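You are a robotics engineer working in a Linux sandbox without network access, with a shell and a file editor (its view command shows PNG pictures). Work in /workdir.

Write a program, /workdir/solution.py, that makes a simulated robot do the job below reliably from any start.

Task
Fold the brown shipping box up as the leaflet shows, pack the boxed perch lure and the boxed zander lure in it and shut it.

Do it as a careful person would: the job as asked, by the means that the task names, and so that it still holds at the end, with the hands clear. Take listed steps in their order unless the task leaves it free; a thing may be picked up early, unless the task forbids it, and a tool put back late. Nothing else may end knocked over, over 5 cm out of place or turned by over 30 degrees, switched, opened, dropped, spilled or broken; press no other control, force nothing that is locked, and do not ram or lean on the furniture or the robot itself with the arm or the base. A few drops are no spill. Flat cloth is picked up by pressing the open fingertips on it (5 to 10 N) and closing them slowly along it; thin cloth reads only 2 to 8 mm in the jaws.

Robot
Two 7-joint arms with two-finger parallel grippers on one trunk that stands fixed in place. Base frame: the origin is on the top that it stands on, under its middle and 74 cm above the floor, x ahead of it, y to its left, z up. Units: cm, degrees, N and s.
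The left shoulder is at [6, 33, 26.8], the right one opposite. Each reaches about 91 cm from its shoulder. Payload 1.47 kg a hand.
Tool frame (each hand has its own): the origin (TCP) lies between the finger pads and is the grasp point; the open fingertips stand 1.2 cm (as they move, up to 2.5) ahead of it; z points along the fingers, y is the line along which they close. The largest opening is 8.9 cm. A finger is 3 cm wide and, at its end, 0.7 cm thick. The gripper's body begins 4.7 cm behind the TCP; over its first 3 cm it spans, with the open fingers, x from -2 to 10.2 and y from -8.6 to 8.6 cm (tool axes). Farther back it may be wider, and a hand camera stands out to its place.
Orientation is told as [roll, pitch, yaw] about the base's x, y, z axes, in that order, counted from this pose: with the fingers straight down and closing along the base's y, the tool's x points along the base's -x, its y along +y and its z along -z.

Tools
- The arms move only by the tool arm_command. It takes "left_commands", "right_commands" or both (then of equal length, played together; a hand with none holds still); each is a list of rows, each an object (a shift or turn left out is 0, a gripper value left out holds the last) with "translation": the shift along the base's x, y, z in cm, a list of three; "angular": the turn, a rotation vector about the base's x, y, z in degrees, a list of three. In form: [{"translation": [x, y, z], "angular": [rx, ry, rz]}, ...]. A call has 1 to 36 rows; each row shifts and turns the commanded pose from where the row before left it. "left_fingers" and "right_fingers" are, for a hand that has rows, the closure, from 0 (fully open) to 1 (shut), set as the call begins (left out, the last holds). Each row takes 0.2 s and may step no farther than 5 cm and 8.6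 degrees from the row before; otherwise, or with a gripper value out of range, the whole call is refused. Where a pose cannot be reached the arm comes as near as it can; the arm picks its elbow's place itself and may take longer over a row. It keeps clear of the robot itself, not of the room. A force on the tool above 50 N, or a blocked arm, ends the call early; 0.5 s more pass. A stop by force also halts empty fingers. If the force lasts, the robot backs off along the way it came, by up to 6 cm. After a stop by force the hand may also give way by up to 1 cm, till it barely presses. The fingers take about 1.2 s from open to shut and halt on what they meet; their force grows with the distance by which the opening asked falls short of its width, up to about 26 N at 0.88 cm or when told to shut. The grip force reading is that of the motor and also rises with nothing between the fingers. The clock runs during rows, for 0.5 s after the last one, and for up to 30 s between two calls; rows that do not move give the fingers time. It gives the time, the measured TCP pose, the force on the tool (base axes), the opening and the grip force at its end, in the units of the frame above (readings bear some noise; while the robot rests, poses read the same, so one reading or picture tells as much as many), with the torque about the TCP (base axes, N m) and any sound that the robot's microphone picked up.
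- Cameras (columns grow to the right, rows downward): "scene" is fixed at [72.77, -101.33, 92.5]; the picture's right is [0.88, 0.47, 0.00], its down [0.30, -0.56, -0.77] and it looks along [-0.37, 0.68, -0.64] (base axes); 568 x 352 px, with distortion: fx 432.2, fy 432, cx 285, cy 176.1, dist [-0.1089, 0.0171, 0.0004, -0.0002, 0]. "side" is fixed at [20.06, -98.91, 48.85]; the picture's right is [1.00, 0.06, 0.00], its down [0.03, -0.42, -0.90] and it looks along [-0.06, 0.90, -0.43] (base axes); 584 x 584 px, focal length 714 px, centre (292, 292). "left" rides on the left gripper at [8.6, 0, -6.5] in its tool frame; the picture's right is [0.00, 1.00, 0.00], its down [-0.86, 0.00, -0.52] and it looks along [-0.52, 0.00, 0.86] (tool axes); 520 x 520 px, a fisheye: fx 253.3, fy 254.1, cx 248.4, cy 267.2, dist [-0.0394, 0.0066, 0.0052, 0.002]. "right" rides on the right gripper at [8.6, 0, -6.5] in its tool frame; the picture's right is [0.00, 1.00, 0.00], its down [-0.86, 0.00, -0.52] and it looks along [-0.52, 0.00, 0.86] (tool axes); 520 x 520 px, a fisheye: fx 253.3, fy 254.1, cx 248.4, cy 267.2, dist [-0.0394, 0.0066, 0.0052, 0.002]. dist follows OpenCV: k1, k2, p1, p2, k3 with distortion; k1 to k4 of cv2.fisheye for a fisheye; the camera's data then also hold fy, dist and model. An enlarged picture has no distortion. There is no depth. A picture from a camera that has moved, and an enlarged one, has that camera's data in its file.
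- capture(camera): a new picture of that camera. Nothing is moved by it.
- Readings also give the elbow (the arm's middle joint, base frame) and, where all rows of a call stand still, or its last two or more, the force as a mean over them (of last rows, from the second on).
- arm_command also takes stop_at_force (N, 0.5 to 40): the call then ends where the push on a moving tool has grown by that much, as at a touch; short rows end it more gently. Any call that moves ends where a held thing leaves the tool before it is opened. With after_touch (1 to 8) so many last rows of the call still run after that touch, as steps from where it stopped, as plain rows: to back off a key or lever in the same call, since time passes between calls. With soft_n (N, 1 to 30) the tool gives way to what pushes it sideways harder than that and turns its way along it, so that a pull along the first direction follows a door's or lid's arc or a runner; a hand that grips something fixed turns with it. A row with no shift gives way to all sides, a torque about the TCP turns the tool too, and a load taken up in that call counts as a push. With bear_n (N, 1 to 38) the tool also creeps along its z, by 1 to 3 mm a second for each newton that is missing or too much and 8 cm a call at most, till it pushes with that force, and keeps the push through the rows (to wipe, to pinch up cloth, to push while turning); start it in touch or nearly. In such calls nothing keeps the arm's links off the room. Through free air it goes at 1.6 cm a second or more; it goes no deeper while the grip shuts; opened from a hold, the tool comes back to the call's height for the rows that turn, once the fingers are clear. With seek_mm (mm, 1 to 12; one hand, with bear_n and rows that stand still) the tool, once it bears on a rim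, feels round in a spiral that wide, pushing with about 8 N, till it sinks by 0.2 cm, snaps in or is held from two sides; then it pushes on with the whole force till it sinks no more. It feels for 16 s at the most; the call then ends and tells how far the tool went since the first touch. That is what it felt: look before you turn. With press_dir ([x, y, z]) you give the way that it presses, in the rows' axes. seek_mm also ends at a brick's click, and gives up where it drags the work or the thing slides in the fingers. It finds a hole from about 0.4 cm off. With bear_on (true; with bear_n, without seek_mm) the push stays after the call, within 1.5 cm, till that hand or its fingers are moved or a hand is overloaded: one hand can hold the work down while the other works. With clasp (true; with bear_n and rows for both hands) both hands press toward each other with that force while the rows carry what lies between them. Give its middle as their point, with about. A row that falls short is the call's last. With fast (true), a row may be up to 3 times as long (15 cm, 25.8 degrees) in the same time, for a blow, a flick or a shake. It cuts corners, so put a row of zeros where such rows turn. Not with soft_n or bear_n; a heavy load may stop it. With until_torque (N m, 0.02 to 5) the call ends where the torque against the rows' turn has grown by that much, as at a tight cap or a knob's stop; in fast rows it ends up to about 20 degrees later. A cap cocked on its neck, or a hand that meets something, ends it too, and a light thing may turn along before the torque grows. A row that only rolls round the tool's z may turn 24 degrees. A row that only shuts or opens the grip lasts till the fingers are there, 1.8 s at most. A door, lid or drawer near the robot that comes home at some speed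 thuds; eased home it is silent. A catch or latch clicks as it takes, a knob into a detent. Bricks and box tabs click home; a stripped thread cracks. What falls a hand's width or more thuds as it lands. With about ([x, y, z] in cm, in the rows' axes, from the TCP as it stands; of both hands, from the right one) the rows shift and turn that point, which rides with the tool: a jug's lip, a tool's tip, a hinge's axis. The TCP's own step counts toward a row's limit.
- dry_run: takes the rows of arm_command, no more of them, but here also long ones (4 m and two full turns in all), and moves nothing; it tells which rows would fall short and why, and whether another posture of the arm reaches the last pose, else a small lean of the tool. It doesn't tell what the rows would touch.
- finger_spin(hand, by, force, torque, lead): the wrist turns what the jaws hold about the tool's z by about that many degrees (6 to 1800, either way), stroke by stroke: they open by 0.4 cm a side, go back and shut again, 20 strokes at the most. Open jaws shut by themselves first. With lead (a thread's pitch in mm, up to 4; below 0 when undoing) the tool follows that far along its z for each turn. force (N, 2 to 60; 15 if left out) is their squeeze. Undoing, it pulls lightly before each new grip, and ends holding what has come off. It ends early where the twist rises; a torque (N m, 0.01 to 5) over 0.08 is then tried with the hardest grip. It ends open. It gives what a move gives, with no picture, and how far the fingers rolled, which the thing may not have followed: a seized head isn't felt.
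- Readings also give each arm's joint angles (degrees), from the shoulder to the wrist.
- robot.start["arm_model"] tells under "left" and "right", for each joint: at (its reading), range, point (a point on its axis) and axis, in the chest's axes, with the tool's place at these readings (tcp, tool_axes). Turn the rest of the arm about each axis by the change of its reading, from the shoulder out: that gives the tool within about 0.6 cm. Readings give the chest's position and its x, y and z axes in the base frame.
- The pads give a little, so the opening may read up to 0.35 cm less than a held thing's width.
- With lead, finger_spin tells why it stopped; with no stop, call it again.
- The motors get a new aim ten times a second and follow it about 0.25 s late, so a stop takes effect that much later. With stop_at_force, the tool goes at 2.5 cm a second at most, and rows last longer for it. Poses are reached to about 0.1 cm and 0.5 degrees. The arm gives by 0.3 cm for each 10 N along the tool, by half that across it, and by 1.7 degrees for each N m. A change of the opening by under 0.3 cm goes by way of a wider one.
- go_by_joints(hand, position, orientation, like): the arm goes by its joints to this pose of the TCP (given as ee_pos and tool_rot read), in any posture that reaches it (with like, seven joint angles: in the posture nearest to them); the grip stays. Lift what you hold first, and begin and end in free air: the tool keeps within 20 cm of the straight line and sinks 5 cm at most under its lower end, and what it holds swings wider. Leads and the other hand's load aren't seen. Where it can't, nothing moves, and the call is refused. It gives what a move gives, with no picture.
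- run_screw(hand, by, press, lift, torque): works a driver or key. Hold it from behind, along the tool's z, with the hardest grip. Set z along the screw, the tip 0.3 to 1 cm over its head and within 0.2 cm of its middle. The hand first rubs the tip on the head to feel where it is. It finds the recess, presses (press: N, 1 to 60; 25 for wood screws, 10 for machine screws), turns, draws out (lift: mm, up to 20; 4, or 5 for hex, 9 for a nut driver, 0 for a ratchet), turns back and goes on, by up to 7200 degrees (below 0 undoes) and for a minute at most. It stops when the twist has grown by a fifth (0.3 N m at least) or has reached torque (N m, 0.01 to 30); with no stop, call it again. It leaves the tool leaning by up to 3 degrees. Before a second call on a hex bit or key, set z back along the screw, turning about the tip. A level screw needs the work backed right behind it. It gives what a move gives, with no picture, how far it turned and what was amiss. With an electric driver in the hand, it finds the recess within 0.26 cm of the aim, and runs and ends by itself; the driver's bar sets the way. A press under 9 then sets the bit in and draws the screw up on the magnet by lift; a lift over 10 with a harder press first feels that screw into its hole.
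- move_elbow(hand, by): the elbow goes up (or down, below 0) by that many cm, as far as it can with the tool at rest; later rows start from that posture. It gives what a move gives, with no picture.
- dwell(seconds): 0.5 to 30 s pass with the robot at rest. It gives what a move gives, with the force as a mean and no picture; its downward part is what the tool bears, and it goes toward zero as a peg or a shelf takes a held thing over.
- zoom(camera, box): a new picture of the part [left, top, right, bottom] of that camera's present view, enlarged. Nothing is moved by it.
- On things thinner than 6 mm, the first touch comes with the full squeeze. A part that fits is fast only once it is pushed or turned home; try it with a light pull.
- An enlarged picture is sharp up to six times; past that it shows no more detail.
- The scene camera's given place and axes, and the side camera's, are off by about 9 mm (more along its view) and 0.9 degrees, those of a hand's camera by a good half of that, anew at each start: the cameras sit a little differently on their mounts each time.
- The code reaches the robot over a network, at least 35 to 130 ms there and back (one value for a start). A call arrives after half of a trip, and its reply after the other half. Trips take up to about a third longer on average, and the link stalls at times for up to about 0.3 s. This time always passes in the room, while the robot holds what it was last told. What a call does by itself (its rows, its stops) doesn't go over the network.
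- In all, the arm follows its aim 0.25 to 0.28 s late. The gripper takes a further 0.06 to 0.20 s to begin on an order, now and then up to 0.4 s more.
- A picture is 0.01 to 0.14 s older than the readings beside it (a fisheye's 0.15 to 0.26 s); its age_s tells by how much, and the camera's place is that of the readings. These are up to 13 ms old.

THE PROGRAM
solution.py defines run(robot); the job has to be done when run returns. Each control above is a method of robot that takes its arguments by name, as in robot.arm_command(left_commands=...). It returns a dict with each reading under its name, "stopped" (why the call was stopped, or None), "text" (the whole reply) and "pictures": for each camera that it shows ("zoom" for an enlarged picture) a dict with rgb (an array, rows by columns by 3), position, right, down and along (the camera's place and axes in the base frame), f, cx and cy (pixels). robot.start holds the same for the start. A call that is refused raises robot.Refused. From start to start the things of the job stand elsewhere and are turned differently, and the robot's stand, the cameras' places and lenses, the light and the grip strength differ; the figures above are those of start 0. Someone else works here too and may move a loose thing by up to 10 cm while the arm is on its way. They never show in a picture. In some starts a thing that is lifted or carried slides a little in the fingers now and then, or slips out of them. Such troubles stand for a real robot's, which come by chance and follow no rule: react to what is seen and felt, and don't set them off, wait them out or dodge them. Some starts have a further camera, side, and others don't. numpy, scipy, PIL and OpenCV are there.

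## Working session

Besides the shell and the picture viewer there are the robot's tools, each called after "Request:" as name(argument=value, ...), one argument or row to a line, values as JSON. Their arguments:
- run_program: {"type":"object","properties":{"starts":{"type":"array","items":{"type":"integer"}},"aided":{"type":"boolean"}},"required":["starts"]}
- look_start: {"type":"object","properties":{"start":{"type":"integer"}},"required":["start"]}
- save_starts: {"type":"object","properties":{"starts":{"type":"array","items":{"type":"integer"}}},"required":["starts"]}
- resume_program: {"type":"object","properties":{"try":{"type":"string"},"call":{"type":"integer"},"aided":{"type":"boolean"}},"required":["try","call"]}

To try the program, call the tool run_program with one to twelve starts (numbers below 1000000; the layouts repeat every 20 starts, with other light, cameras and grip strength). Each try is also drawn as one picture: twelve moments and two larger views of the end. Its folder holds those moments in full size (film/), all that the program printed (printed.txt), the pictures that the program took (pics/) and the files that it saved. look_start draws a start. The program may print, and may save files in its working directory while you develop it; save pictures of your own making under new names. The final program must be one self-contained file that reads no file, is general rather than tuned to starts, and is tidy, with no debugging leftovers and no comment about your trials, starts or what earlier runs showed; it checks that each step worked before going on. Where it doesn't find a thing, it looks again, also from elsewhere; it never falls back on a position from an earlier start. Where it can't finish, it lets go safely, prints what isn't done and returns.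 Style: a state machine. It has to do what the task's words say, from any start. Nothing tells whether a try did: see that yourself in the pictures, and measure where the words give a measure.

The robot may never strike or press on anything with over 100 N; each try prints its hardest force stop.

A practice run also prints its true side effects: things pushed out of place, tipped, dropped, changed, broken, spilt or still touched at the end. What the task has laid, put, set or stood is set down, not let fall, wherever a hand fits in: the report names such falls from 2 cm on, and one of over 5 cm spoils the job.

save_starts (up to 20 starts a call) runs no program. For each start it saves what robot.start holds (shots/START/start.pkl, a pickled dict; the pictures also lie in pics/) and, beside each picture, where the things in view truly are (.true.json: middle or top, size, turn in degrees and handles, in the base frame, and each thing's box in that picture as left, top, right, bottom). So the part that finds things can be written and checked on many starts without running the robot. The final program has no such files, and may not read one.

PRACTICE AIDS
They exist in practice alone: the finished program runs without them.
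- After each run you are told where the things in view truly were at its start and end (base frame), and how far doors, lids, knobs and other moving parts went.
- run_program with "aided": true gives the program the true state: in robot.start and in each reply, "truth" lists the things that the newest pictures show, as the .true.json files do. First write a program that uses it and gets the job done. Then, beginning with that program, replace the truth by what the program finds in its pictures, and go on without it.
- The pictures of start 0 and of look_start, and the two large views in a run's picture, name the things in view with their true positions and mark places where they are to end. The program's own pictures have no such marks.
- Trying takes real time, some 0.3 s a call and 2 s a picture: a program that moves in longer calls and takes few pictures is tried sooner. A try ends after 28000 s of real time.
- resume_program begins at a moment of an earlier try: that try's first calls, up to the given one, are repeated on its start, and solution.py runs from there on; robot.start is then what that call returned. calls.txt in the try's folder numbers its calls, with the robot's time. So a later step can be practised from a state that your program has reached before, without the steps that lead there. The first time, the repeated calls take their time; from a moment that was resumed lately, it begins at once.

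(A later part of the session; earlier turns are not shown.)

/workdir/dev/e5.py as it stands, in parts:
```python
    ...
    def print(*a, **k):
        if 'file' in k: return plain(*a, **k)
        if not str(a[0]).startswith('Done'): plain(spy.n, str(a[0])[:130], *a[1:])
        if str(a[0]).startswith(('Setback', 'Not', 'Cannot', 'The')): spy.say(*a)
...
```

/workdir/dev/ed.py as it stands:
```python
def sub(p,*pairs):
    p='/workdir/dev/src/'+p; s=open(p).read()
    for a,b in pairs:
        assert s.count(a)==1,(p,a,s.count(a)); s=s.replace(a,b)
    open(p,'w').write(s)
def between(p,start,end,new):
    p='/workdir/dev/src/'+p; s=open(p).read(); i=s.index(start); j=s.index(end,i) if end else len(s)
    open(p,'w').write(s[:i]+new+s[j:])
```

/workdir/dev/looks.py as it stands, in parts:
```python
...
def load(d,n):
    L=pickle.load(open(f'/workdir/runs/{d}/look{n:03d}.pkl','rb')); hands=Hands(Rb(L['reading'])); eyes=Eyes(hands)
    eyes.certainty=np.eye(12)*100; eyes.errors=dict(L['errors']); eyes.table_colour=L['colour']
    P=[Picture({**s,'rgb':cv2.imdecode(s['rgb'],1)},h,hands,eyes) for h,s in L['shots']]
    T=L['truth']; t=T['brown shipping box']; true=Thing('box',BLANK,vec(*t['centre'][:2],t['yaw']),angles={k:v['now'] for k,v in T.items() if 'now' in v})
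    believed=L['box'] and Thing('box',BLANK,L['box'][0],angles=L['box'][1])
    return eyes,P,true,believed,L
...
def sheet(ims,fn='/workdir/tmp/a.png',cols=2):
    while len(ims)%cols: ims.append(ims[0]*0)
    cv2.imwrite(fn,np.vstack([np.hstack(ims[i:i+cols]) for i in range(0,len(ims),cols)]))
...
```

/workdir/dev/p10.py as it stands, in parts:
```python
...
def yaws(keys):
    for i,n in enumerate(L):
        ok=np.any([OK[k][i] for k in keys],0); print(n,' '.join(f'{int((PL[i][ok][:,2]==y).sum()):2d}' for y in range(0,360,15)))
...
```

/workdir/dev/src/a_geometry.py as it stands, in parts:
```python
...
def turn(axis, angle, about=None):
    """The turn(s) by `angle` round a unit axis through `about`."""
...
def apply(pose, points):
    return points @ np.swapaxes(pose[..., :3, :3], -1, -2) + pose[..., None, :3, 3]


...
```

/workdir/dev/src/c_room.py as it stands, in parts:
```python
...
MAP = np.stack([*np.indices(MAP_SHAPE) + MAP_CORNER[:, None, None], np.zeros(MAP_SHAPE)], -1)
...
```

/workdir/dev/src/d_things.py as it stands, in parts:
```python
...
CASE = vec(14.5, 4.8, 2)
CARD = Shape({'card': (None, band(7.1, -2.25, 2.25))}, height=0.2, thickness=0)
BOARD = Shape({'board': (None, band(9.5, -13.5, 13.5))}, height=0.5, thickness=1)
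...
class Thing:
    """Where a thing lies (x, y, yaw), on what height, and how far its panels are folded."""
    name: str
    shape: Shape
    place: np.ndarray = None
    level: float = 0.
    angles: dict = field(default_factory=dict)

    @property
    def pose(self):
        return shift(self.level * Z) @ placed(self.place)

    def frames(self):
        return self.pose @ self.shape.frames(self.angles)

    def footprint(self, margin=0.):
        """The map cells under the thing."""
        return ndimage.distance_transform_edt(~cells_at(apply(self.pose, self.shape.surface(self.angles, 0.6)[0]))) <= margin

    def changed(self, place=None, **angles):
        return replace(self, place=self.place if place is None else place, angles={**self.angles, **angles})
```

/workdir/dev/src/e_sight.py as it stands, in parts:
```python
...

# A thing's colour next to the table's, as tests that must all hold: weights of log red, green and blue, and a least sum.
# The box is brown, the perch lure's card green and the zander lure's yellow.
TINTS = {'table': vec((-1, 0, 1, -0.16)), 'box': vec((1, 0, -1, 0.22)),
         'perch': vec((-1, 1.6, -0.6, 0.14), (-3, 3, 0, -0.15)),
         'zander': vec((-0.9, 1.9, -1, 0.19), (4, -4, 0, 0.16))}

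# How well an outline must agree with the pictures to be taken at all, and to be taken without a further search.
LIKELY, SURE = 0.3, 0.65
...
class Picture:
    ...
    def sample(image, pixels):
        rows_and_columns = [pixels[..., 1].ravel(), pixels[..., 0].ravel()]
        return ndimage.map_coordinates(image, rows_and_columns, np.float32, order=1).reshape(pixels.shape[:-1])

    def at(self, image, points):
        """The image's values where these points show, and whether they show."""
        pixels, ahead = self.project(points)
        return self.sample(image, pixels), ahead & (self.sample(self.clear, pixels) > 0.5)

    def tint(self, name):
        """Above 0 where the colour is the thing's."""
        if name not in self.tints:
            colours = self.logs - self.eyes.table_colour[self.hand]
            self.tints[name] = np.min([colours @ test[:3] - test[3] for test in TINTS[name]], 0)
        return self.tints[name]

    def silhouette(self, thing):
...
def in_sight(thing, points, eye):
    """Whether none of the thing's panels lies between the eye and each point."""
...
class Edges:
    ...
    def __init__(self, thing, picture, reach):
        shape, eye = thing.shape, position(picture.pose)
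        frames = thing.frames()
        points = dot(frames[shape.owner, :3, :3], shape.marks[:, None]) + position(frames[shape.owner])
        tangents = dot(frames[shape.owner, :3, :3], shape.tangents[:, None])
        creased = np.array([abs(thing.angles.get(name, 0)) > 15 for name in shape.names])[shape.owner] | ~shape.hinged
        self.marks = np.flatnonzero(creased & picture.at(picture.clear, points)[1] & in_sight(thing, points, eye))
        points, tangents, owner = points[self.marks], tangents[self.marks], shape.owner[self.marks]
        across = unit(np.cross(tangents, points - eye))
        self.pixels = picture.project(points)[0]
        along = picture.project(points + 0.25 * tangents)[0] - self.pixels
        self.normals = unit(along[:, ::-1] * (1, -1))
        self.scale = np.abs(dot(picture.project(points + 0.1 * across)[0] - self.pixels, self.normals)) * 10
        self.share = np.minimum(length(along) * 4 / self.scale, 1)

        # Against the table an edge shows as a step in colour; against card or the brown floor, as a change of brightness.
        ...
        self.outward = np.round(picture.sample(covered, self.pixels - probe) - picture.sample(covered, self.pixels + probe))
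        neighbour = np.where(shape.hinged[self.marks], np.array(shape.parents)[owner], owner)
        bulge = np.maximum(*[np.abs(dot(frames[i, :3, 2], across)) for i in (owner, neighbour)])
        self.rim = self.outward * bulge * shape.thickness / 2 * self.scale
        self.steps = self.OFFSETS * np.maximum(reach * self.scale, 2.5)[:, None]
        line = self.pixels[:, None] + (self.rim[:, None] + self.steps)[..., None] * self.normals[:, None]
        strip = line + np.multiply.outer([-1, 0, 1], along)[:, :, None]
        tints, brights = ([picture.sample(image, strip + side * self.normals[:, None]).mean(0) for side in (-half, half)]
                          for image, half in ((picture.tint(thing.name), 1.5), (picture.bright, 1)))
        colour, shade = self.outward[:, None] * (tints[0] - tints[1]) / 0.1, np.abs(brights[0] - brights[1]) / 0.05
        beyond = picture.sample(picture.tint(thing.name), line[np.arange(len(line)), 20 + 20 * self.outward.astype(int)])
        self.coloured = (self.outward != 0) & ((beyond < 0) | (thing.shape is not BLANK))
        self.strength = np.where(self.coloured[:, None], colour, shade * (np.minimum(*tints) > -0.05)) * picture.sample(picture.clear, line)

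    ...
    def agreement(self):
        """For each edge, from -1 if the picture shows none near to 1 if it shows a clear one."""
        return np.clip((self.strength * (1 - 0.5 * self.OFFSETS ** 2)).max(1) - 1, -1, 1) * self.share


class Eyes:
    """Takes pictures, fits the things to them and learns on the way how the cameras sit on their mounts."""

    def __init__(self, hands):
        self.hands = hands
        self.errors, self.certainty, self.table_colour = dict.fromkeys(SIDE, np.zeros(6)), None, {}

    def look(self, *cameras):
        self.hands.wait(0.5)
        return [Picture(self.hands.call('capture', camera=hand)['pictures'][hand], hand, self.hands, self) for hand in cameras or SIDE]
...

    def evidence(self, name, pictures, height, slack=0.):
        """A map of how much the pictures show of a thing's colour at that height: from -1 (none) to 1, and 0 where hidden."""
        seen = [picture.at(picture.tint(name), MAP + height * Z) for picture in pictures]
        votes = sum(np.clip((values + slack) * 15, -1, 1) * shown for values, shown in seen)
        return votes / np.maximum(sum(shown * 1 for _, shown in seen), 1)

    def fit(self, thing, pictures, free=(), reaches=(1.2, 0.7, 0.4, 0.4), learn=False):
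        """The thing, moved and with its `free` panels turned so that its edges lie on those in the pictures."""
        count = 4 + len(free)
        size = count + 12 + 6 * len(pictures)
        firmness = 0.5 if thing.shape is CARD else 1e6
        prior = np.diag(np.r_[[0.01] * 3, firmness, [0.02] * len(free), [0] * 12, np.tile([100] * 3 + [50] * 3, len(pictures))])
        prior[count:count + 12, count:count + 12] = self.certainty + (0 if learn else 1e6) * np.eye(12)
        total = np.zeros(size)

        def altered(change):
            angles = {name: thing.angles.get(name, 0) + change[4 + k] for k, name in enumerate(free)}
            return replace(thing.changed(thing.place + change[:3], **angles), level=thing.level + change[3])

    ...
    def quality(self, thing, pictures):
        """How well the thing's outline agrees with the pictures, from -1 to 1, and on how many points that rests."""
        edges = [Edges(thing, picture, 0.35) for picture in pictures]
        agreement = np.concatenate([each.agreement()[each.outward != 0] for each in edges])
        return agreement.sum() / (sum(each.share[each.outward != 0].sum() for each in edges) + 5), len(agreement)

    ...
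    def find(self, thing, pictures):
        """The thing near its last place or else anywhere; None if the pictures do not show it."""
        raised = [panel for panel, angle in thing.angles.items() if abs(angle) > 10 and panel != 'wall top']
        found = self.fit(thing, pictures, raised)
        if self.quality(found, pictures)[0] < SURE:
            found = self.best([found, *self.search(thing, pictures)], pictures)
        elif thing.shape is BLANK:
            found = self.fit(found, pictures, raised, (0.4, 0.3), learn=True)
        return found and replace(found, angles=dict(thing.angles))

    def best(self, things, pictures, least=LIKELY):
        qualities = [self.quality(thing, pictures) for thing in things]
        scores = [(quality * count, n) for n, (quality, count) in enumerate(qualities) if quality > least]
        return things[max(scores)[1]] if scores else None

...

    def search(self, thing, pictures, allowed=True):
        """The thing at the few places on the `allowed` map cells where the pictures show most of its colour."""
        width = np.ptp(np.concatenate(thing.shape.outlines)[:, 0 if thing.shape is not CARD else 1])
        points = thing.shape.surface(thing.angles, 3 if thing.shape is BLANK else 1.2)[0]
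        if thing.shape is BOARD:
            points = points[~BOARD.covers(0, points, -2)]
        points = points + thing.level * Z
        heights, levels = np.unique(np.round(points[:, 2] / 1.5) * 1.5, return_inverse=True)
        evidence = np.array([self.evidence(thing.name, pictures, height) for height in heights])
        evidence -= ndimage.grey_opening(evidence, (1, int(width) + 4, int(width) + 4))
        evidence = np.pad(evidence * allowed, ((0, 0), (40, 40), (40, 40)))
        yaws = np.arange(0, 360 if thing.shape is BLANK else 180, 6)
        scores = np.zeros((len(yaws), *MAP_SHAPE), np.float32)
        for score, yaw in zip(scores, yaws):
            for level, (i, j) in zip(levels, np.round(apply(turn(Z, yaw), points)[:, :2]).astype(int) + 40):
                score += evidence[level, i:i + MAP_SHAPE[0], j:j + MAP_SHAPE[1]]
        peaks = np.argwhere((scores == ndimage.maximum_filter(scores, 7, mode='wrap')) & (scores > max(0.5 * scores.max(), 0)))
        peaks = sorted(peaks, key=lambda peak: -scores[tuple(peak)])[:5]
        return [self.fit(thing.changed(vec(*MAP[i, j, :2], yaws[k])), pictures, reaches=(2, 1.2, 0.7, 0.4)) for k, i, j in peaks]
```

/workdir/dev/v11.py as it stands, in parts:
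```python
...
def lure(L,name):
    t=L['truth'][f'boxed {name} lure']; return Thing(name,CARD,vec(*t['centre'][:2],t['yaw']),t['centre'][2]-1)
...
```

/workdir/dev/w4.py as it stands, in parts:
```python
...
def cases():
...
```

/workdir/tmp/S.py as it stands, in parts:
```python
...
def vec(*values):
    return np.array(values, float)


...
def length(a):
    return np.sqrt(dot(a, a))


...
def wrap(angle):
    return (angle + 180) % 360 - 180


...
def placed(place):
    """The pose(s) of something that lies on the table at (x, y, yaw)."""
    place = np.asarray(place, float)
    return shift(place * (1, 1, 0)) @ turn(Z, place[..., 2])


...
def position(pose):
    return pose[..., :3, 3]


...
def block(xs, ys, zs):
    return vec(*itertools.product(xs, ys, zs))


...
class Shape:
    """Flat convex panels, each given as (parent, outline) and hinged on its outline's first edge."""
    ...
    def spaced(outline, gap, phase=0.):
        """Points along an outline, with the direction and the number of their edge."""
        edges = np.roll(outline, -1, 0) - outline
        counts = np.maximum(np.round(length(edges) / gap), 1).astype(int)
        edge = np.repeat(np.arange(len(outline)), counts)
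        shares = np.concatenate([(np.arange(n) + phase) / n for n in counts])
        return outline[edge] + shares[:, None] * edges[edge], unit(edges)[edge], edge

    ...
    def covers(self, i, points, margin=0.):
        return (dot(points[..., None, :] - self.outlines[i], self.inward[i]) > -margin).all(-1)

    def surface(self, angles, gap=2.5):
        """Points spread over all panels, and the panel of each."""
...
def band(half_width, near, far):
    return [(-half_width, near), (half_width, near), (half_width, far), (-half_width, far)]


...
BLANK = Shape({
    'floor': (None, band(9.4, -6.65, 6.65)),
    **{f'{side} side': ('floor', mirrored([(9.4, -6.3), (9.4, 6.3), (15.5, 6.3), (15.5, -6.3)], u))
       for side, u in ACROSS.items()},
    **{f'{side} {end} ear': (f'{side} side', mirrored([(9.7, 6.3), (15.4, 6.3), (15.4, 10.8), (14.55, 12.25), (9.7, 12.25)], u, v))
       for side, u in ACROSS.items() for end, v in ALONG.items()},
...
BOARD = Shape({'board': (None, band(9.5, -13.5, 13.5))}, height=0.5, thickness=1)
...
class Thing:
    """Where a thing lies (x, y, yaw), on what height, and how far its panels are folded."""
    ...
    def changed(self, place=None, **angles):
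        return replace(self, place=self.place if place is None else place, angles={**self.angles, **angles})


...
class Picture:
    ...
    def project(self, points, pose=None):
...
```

```bash
cd /workdir/dev; cat > w5.py <<'E'
"""tracking benchmark of the lure finder"""
from w4 import *
C=[c for c in cases() if c[4]<2]
DATA=[(c,*load(c[0],c[1])[:2]) for c in C]
def bench(label,height=.6,size=(7.1,2.25),zt=None,pt=None,only=None,verbose=False):
    S.CARD=Shape({'card':(None,band(size[0],-size[1],size[1]))},height=height,thickness=0)
    if zt is not None: S.TINTS['zander']=vec(*zt)
    if pt is not None: S.TINTS['perch']=vec(*pt)
    rs=np.random.RandomState(0); res={'perch':[],'zander':[]}
    for (d,n,name,place,level),eyes,P in DATA:
        pert=rs.uniform(-1,1,3)*(.6,.6,4)
        if only and name!=only: continue
        for p in P: p.tints={}
        got=eyes.fit(Thing(name,S.CARD,place+pert,level),P); q=eyes.quality(got,P)
        e=(np.linalg.inv(placed(place))@placed(got.place))[:2,3]; res[name].append((*e,wrap(got.place-place)[2],got.level-level,*q))
        if verbose and (length(e)>.4 or q[0]<.65): print('  ',d,n,name,np.round(res[name][-1],2))
    for k,v in res.items():
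        if v:
            v=np.array(v); print(label,k,len(v),'|along|',np.round(np.percentile(np.abs(v[:,0]),[50,90,100]),2).tolist(),'|across|',np.round(np.percentile(np.abs(v[:,1]),[50,90,100]),2).tolist(),'yaw',np.round(np.percentile(np.abs(v[:,2]),[50,90,100]),1).tolist(),'lev',np.round(np.percentile(v[:,3],[10,50,90]),2).tolist(),'q',np.round(np.percentile(v[:,4],[0,10,50]),2).tolist(),flush=True)
if __name__=='__main__':
    exec(sys.argv[1])
E
time python3 w5.py "
bench('now',.2)
bench('h.6',.6)
"
sed -i 's/firmness = 0.5 if thing.shape is CARD else 1e6/firmness = 0.5 if thing.level > 3 else 1e6/' src/e_sight.py
time python3 w5.py "
for h in (.2,.4,.6,.8,1): bench('fixed h%.1f'%h,h)
"
```

```text
now perch 45 |along| [0.12, 0.48, 1.0] |across| [0.1, 0.29, 0.64] yaw [0.4, 1.1, 2.4] lev [0.37, 0.54, 0.89] q [-0.17, 0.55, 0.75]
now zander 61 |along| [0.1, 0.26, 0.51] |across| [0.17, 0.38, 0.67] yaw [0.6, 0.9, 4.2] lev [0.28, 0.52, 0.97] q [-0.05, 0.14, 0.64]
h.6 perch 45 |along| [0.12, 0.48, 1.19] |across| [0.12, 0.34, 0.64] yaw [0.5, 1.3, 6.5] lev [-0.03, 0.14, 0.61] q [-0.08, 0.51, 0.75]
h.6 zander 61 |along| [0.1, 0.26, 0.51] |across| [0.17, 0.38, 0.72] yaw [0.6, 0.9, 4.2] lev [-0.11, 0.12, 0.58] q [-0.05, 0.14, 0.64]
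fixed h0.2 perch 45 |along| [0.12, 0.33, 0.62] |across| [0.13, 0.32, 0.93] yaw [0.7, 1.4, 3.9] lev [0.0, 0.0, 0.0] q [-0.28, 0.38, 0.69]
fixed h0.2 zander 61 |along| [0.08, 0.23, 0.35] |across| [0.08, 0.21, 0.7] yaw [0.5, 1.0, 5.1] lev [0.0, 0.0, 0.0] q [-0.19, 0.12, 0.62]
fixed h0.4 perch 45 |along| [0.1, 0.38, 0.79] |across| [0.1, 0.25, 0.84] yaw [0.6, 1.3, 3.2] lev [0.0, 0.0, 0.0] q [-0.23, 0.42, 0.72]
fixed h0.4 zander 61 |along| [0.08, 0.21, 0.26] |across| [0.1, 0.29, 0.68] yaw [0.5, 1.0, 4.8] lev [0.0, 0.0, 0.0] q [-0.16, 0.14, 0.63]
fixed h0.6 perch 45 |along| [0.1, 0.46, 0.89] |across| [0.12, 0.38, 0.72] yaw [0.5, 1.6, 7.6] lev [-0.0, 0.0, 0.0] q [-0.19, 0.47, 0.73]
fixed h0.6 zander 61 |along| [0.09, 0.24, 0.44] |across| [0.13, 0.36, 0.65] yaw [0.5, 0.9, 4.5] lev [-0.0, 0.0, 0.0] q [-0.1, 0.14, 0.64]
fixed h0.8 perch 45 |along| [0.11, 0.49, 1.0] |across| [0.13, 0.36, 0.63] yaw [0.6, 1.9, 7.0] lev [-0.0, -0.0, 0.0] q [-0.17, 0.48, 0.74]
fixed h0.8 zander 61 |along| [0.08, 0.26, 0.56] |across| [0.16, 0.35, 0.63] yaw [0.5, 0.8, 4.2] lev [-0.0, -0.0, 0.0] q [-0.05, 0.05, 0.63]
fixed h1.0 perch 45 |along| [0.14, 0.54, 1.15] |across| [0.14, 0.4, 0.6] yaw [0.5, 1.4, 6.5] lev [-0.0, -0.0, 0.0] q [-0.17, 0.51, 0.72]
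fixed h1.0 zander 61 |along| [0.12, 0.33, 0.67] |across| [0.21, 0.46, 0.59] yaw [0.4, 0.8, 4.1] lev [-0.0, -0.0, 0.0] q [-0.05, 0.03, 0.59]
real	0m30.452s
user	0m27.612s
sys	0m2.831s

real	1m1.395s
user	0m58.743s
sys	0m2.600s
```

```bash
cd /workdir/dev; sed -i 's/height=height,thickness=0)/height=height,thickness=th)/; s/def bench(label,height=.6,/def bench(label,height=.3,th=0,/' w5.py
(python3 w5.py "
for h,th,sz in ((.3,.5,(7.1,2.25)),(.3,.5,(7.2,2.3)),(.3,0,(7.2,2.35)),(.4,.8,(7.15,2.3)),(.2,0,(7.25,2.4))): bench(f'{h} {th} {sz}',h,th,sz)
" > /tmp/o1 &
python3 w5.py "
for zt in ([(0,1,-1,.3)],[(-.5,1.5,-1,.2)],[(-.9,1.9,-1,.19)],[(-1.7,2.7,-1,.02)],[(-1.7,2.7,-1,.02),(4,-4,0,.0)],[(-1.3,2.3,-1,.1),(8,-8,0,-.4)],[(0,1.5,-1.5,.3)],[(-.75,2.25,-1.5,.3)]): bench(f'{zt}',.3,.5,zt=zt,only='zander')
" > /tmp/o2; wait); cat /tmp/o1 /tmp/o2
```

```text
0.3 0.5 (7.1, 2.25) perch 45 |along| [0.08, 0.31, 0.53] |across| [0.09, 0.28, 0.76] yaw [0.6, 1.6, 3.5] lev [0.0, 0.0, 0.0] q [-0.2, 0.46, 0.74]
0.3 0.5 (7.1, 2.25) zander 61 |along| [0.09, 0.18, 0.22] |across| [0.07, 0.18, 0.65] yaw [0.5, 0.7, 4.1] lev [-0.0, 0.0, 0.0] q [-0.08, 0.16, 0.67]
0.3 0.5 (7.2, 2.3) perch 45 |along| [0.12, 0.19, 0.69] |across| [0.09, 0.22, 0.69] yaw [0.5, 1.4, 3.6] lev [-0.0, -0.0, 0.0] q [-0.18, 0.55, 0.75]
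0.3 0.5 (7.2, 2.3) zander 61 |along| [0.11, 0.21, 0.34] |across| [0.07, 0.19, 0.61] yaw [0.5, 0.8, 3.8] lev [-0.0, -0.0, -0.0] q [-0.06, 0.13, 0.66]
0.3 0 (7.2, 2.35) perch 45 |along| [0.07, 0.25, 0.44] |across| [0.08, 0.2, 0.78] yaw [0.4, 1.0, 2.2] lev [-0.0, 0.0, 0.0] q [-0.23, 0.55, 0.76]
0.3 0 (7.2, 2.35) zander 61 |along| [0.09, 0.16, 0.24] |across| [0.06, 0.18, 0.59] yaw [0.5, 0.8, 4.0] lev [-0.0, 0.0, 0.0] q [-0.07, 0.12, 0.67]
0.4 0.8 (7.15, 2.3) perch 45 |along| [0.1, 0.2, 0.65] |across| [0.09, 0.27, 0.6] yaw [0.4, 1.4, 6.9] lev [-0.0, -0.0, 0.0] q [-0.15, 0.52, 0.75]
0.4 0.8 (7.15, 2.3) zander 61 |along| [0.1, 0.2, 0.37] |across| [0.07, 0.24, 0.57] yaw [0.4, 1.0, 3.8] lev [-0.0, -0.0, -0.0] q [-0.09, 0.08, 0.64]
0.2 0 (7.25, 2.4) perch 45 |along| [0.1, 0.23, 0.43] |across| [0.11, 0.26, 0.78] yaw [0.4, 1.2, 2.7] lev [-0.0, 0.0, 0.0] q [-0.22, 0.59, 0.76]
0.2 0 (7.25, 2.4) zander 61 |along| [0.11, 0.23, 0.3] |across| [0.06, 0.22, 0.55] yaw [0.5, 1.3, 3.8] lev [-0.0, -0.0, 0.0] q [-0.1, 0.08, 0.66]
[(0, 1, -1, 0.3)] zander 61 |along| [0.08, 0.18, 0.22] |across| [0.05, 0.12, 0.17] yaw [0.4, 0.7, 0.7] lev [-0.0, 0.0, 0.0] q [0.11, 0.28, 0.74]
[(-0.5, 1.5, -1, 0.2)] zander 61 |along| [0.09, 0.17, 0.2] |across| [0.06, 0.13, 0.18] yaw [0.4, 0.6, 0.8] lev [-0.0, 0.0, 0.0] q [0.04, 0.16, 0.71]
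[(-0.9, 1.9, -1, 0.19)] zander 61 |along| [0.09, 0.18, 0.2] |across| [0.06, 0.13, 0.2] yaw [0.4, 0.7, 0.8] lev [-0.0, 0.0, 0.0] q [-0.02, 0.06, 0.67]
[(-1.7, 2.7, -1, 0.02)] zander 61 |along| [0.09, 0.17, 0.25] |across| [0.07, 0.17, 0.56] yaw [0.4, 0.7, 8.0] lev [-0.0, 0.0, 0.0] q [-0.17, -0.11, 0.53]
[(-1.7, 2.7, -1, 0.02), (4, -4, 0, 0.0)] zander 61 |along| [0.09, 0.17, 0.25] |across| [0.07, 0.25, 0.77] yaw [0.5, 1.6, 7.2] lev [-0.0, 0.0, 0.0] q [-0.16, -0.02, 0.56]
[(-1.3, 2.3, -1, 0.1), (8, -8, 0, -0.4)] zander 61 |along| [0.09, 0.18, 0.23] |across| [0.06, 0.17, 0.75] yaw [0.4, 0.7, 4.7] lev [-0.0, 0.0, 0.0] q [-0.16, 0.0, 0.61]
[(0, 1.5, -1.5, 0.3)] zander 61 |along| [0.08, 0.18, 0.22] |across| [0.05, 0.12, 0.17] yaw [0.4, 0.7, 0.7] lev [-0.0, 0.0, 0.0] q [0.33, 0.57, 0.86]
[(-0.75, 2.25, -1.5, 0.3)] zander 61 |along| [0.09, 0.17, 0.2] |across| [0.05, 0.13, 0.18] yaw [0.4, 0.6, 0.7] lev [-0.0, 0.0, 0.0] q [0.27, 0.52, 0.84]
```

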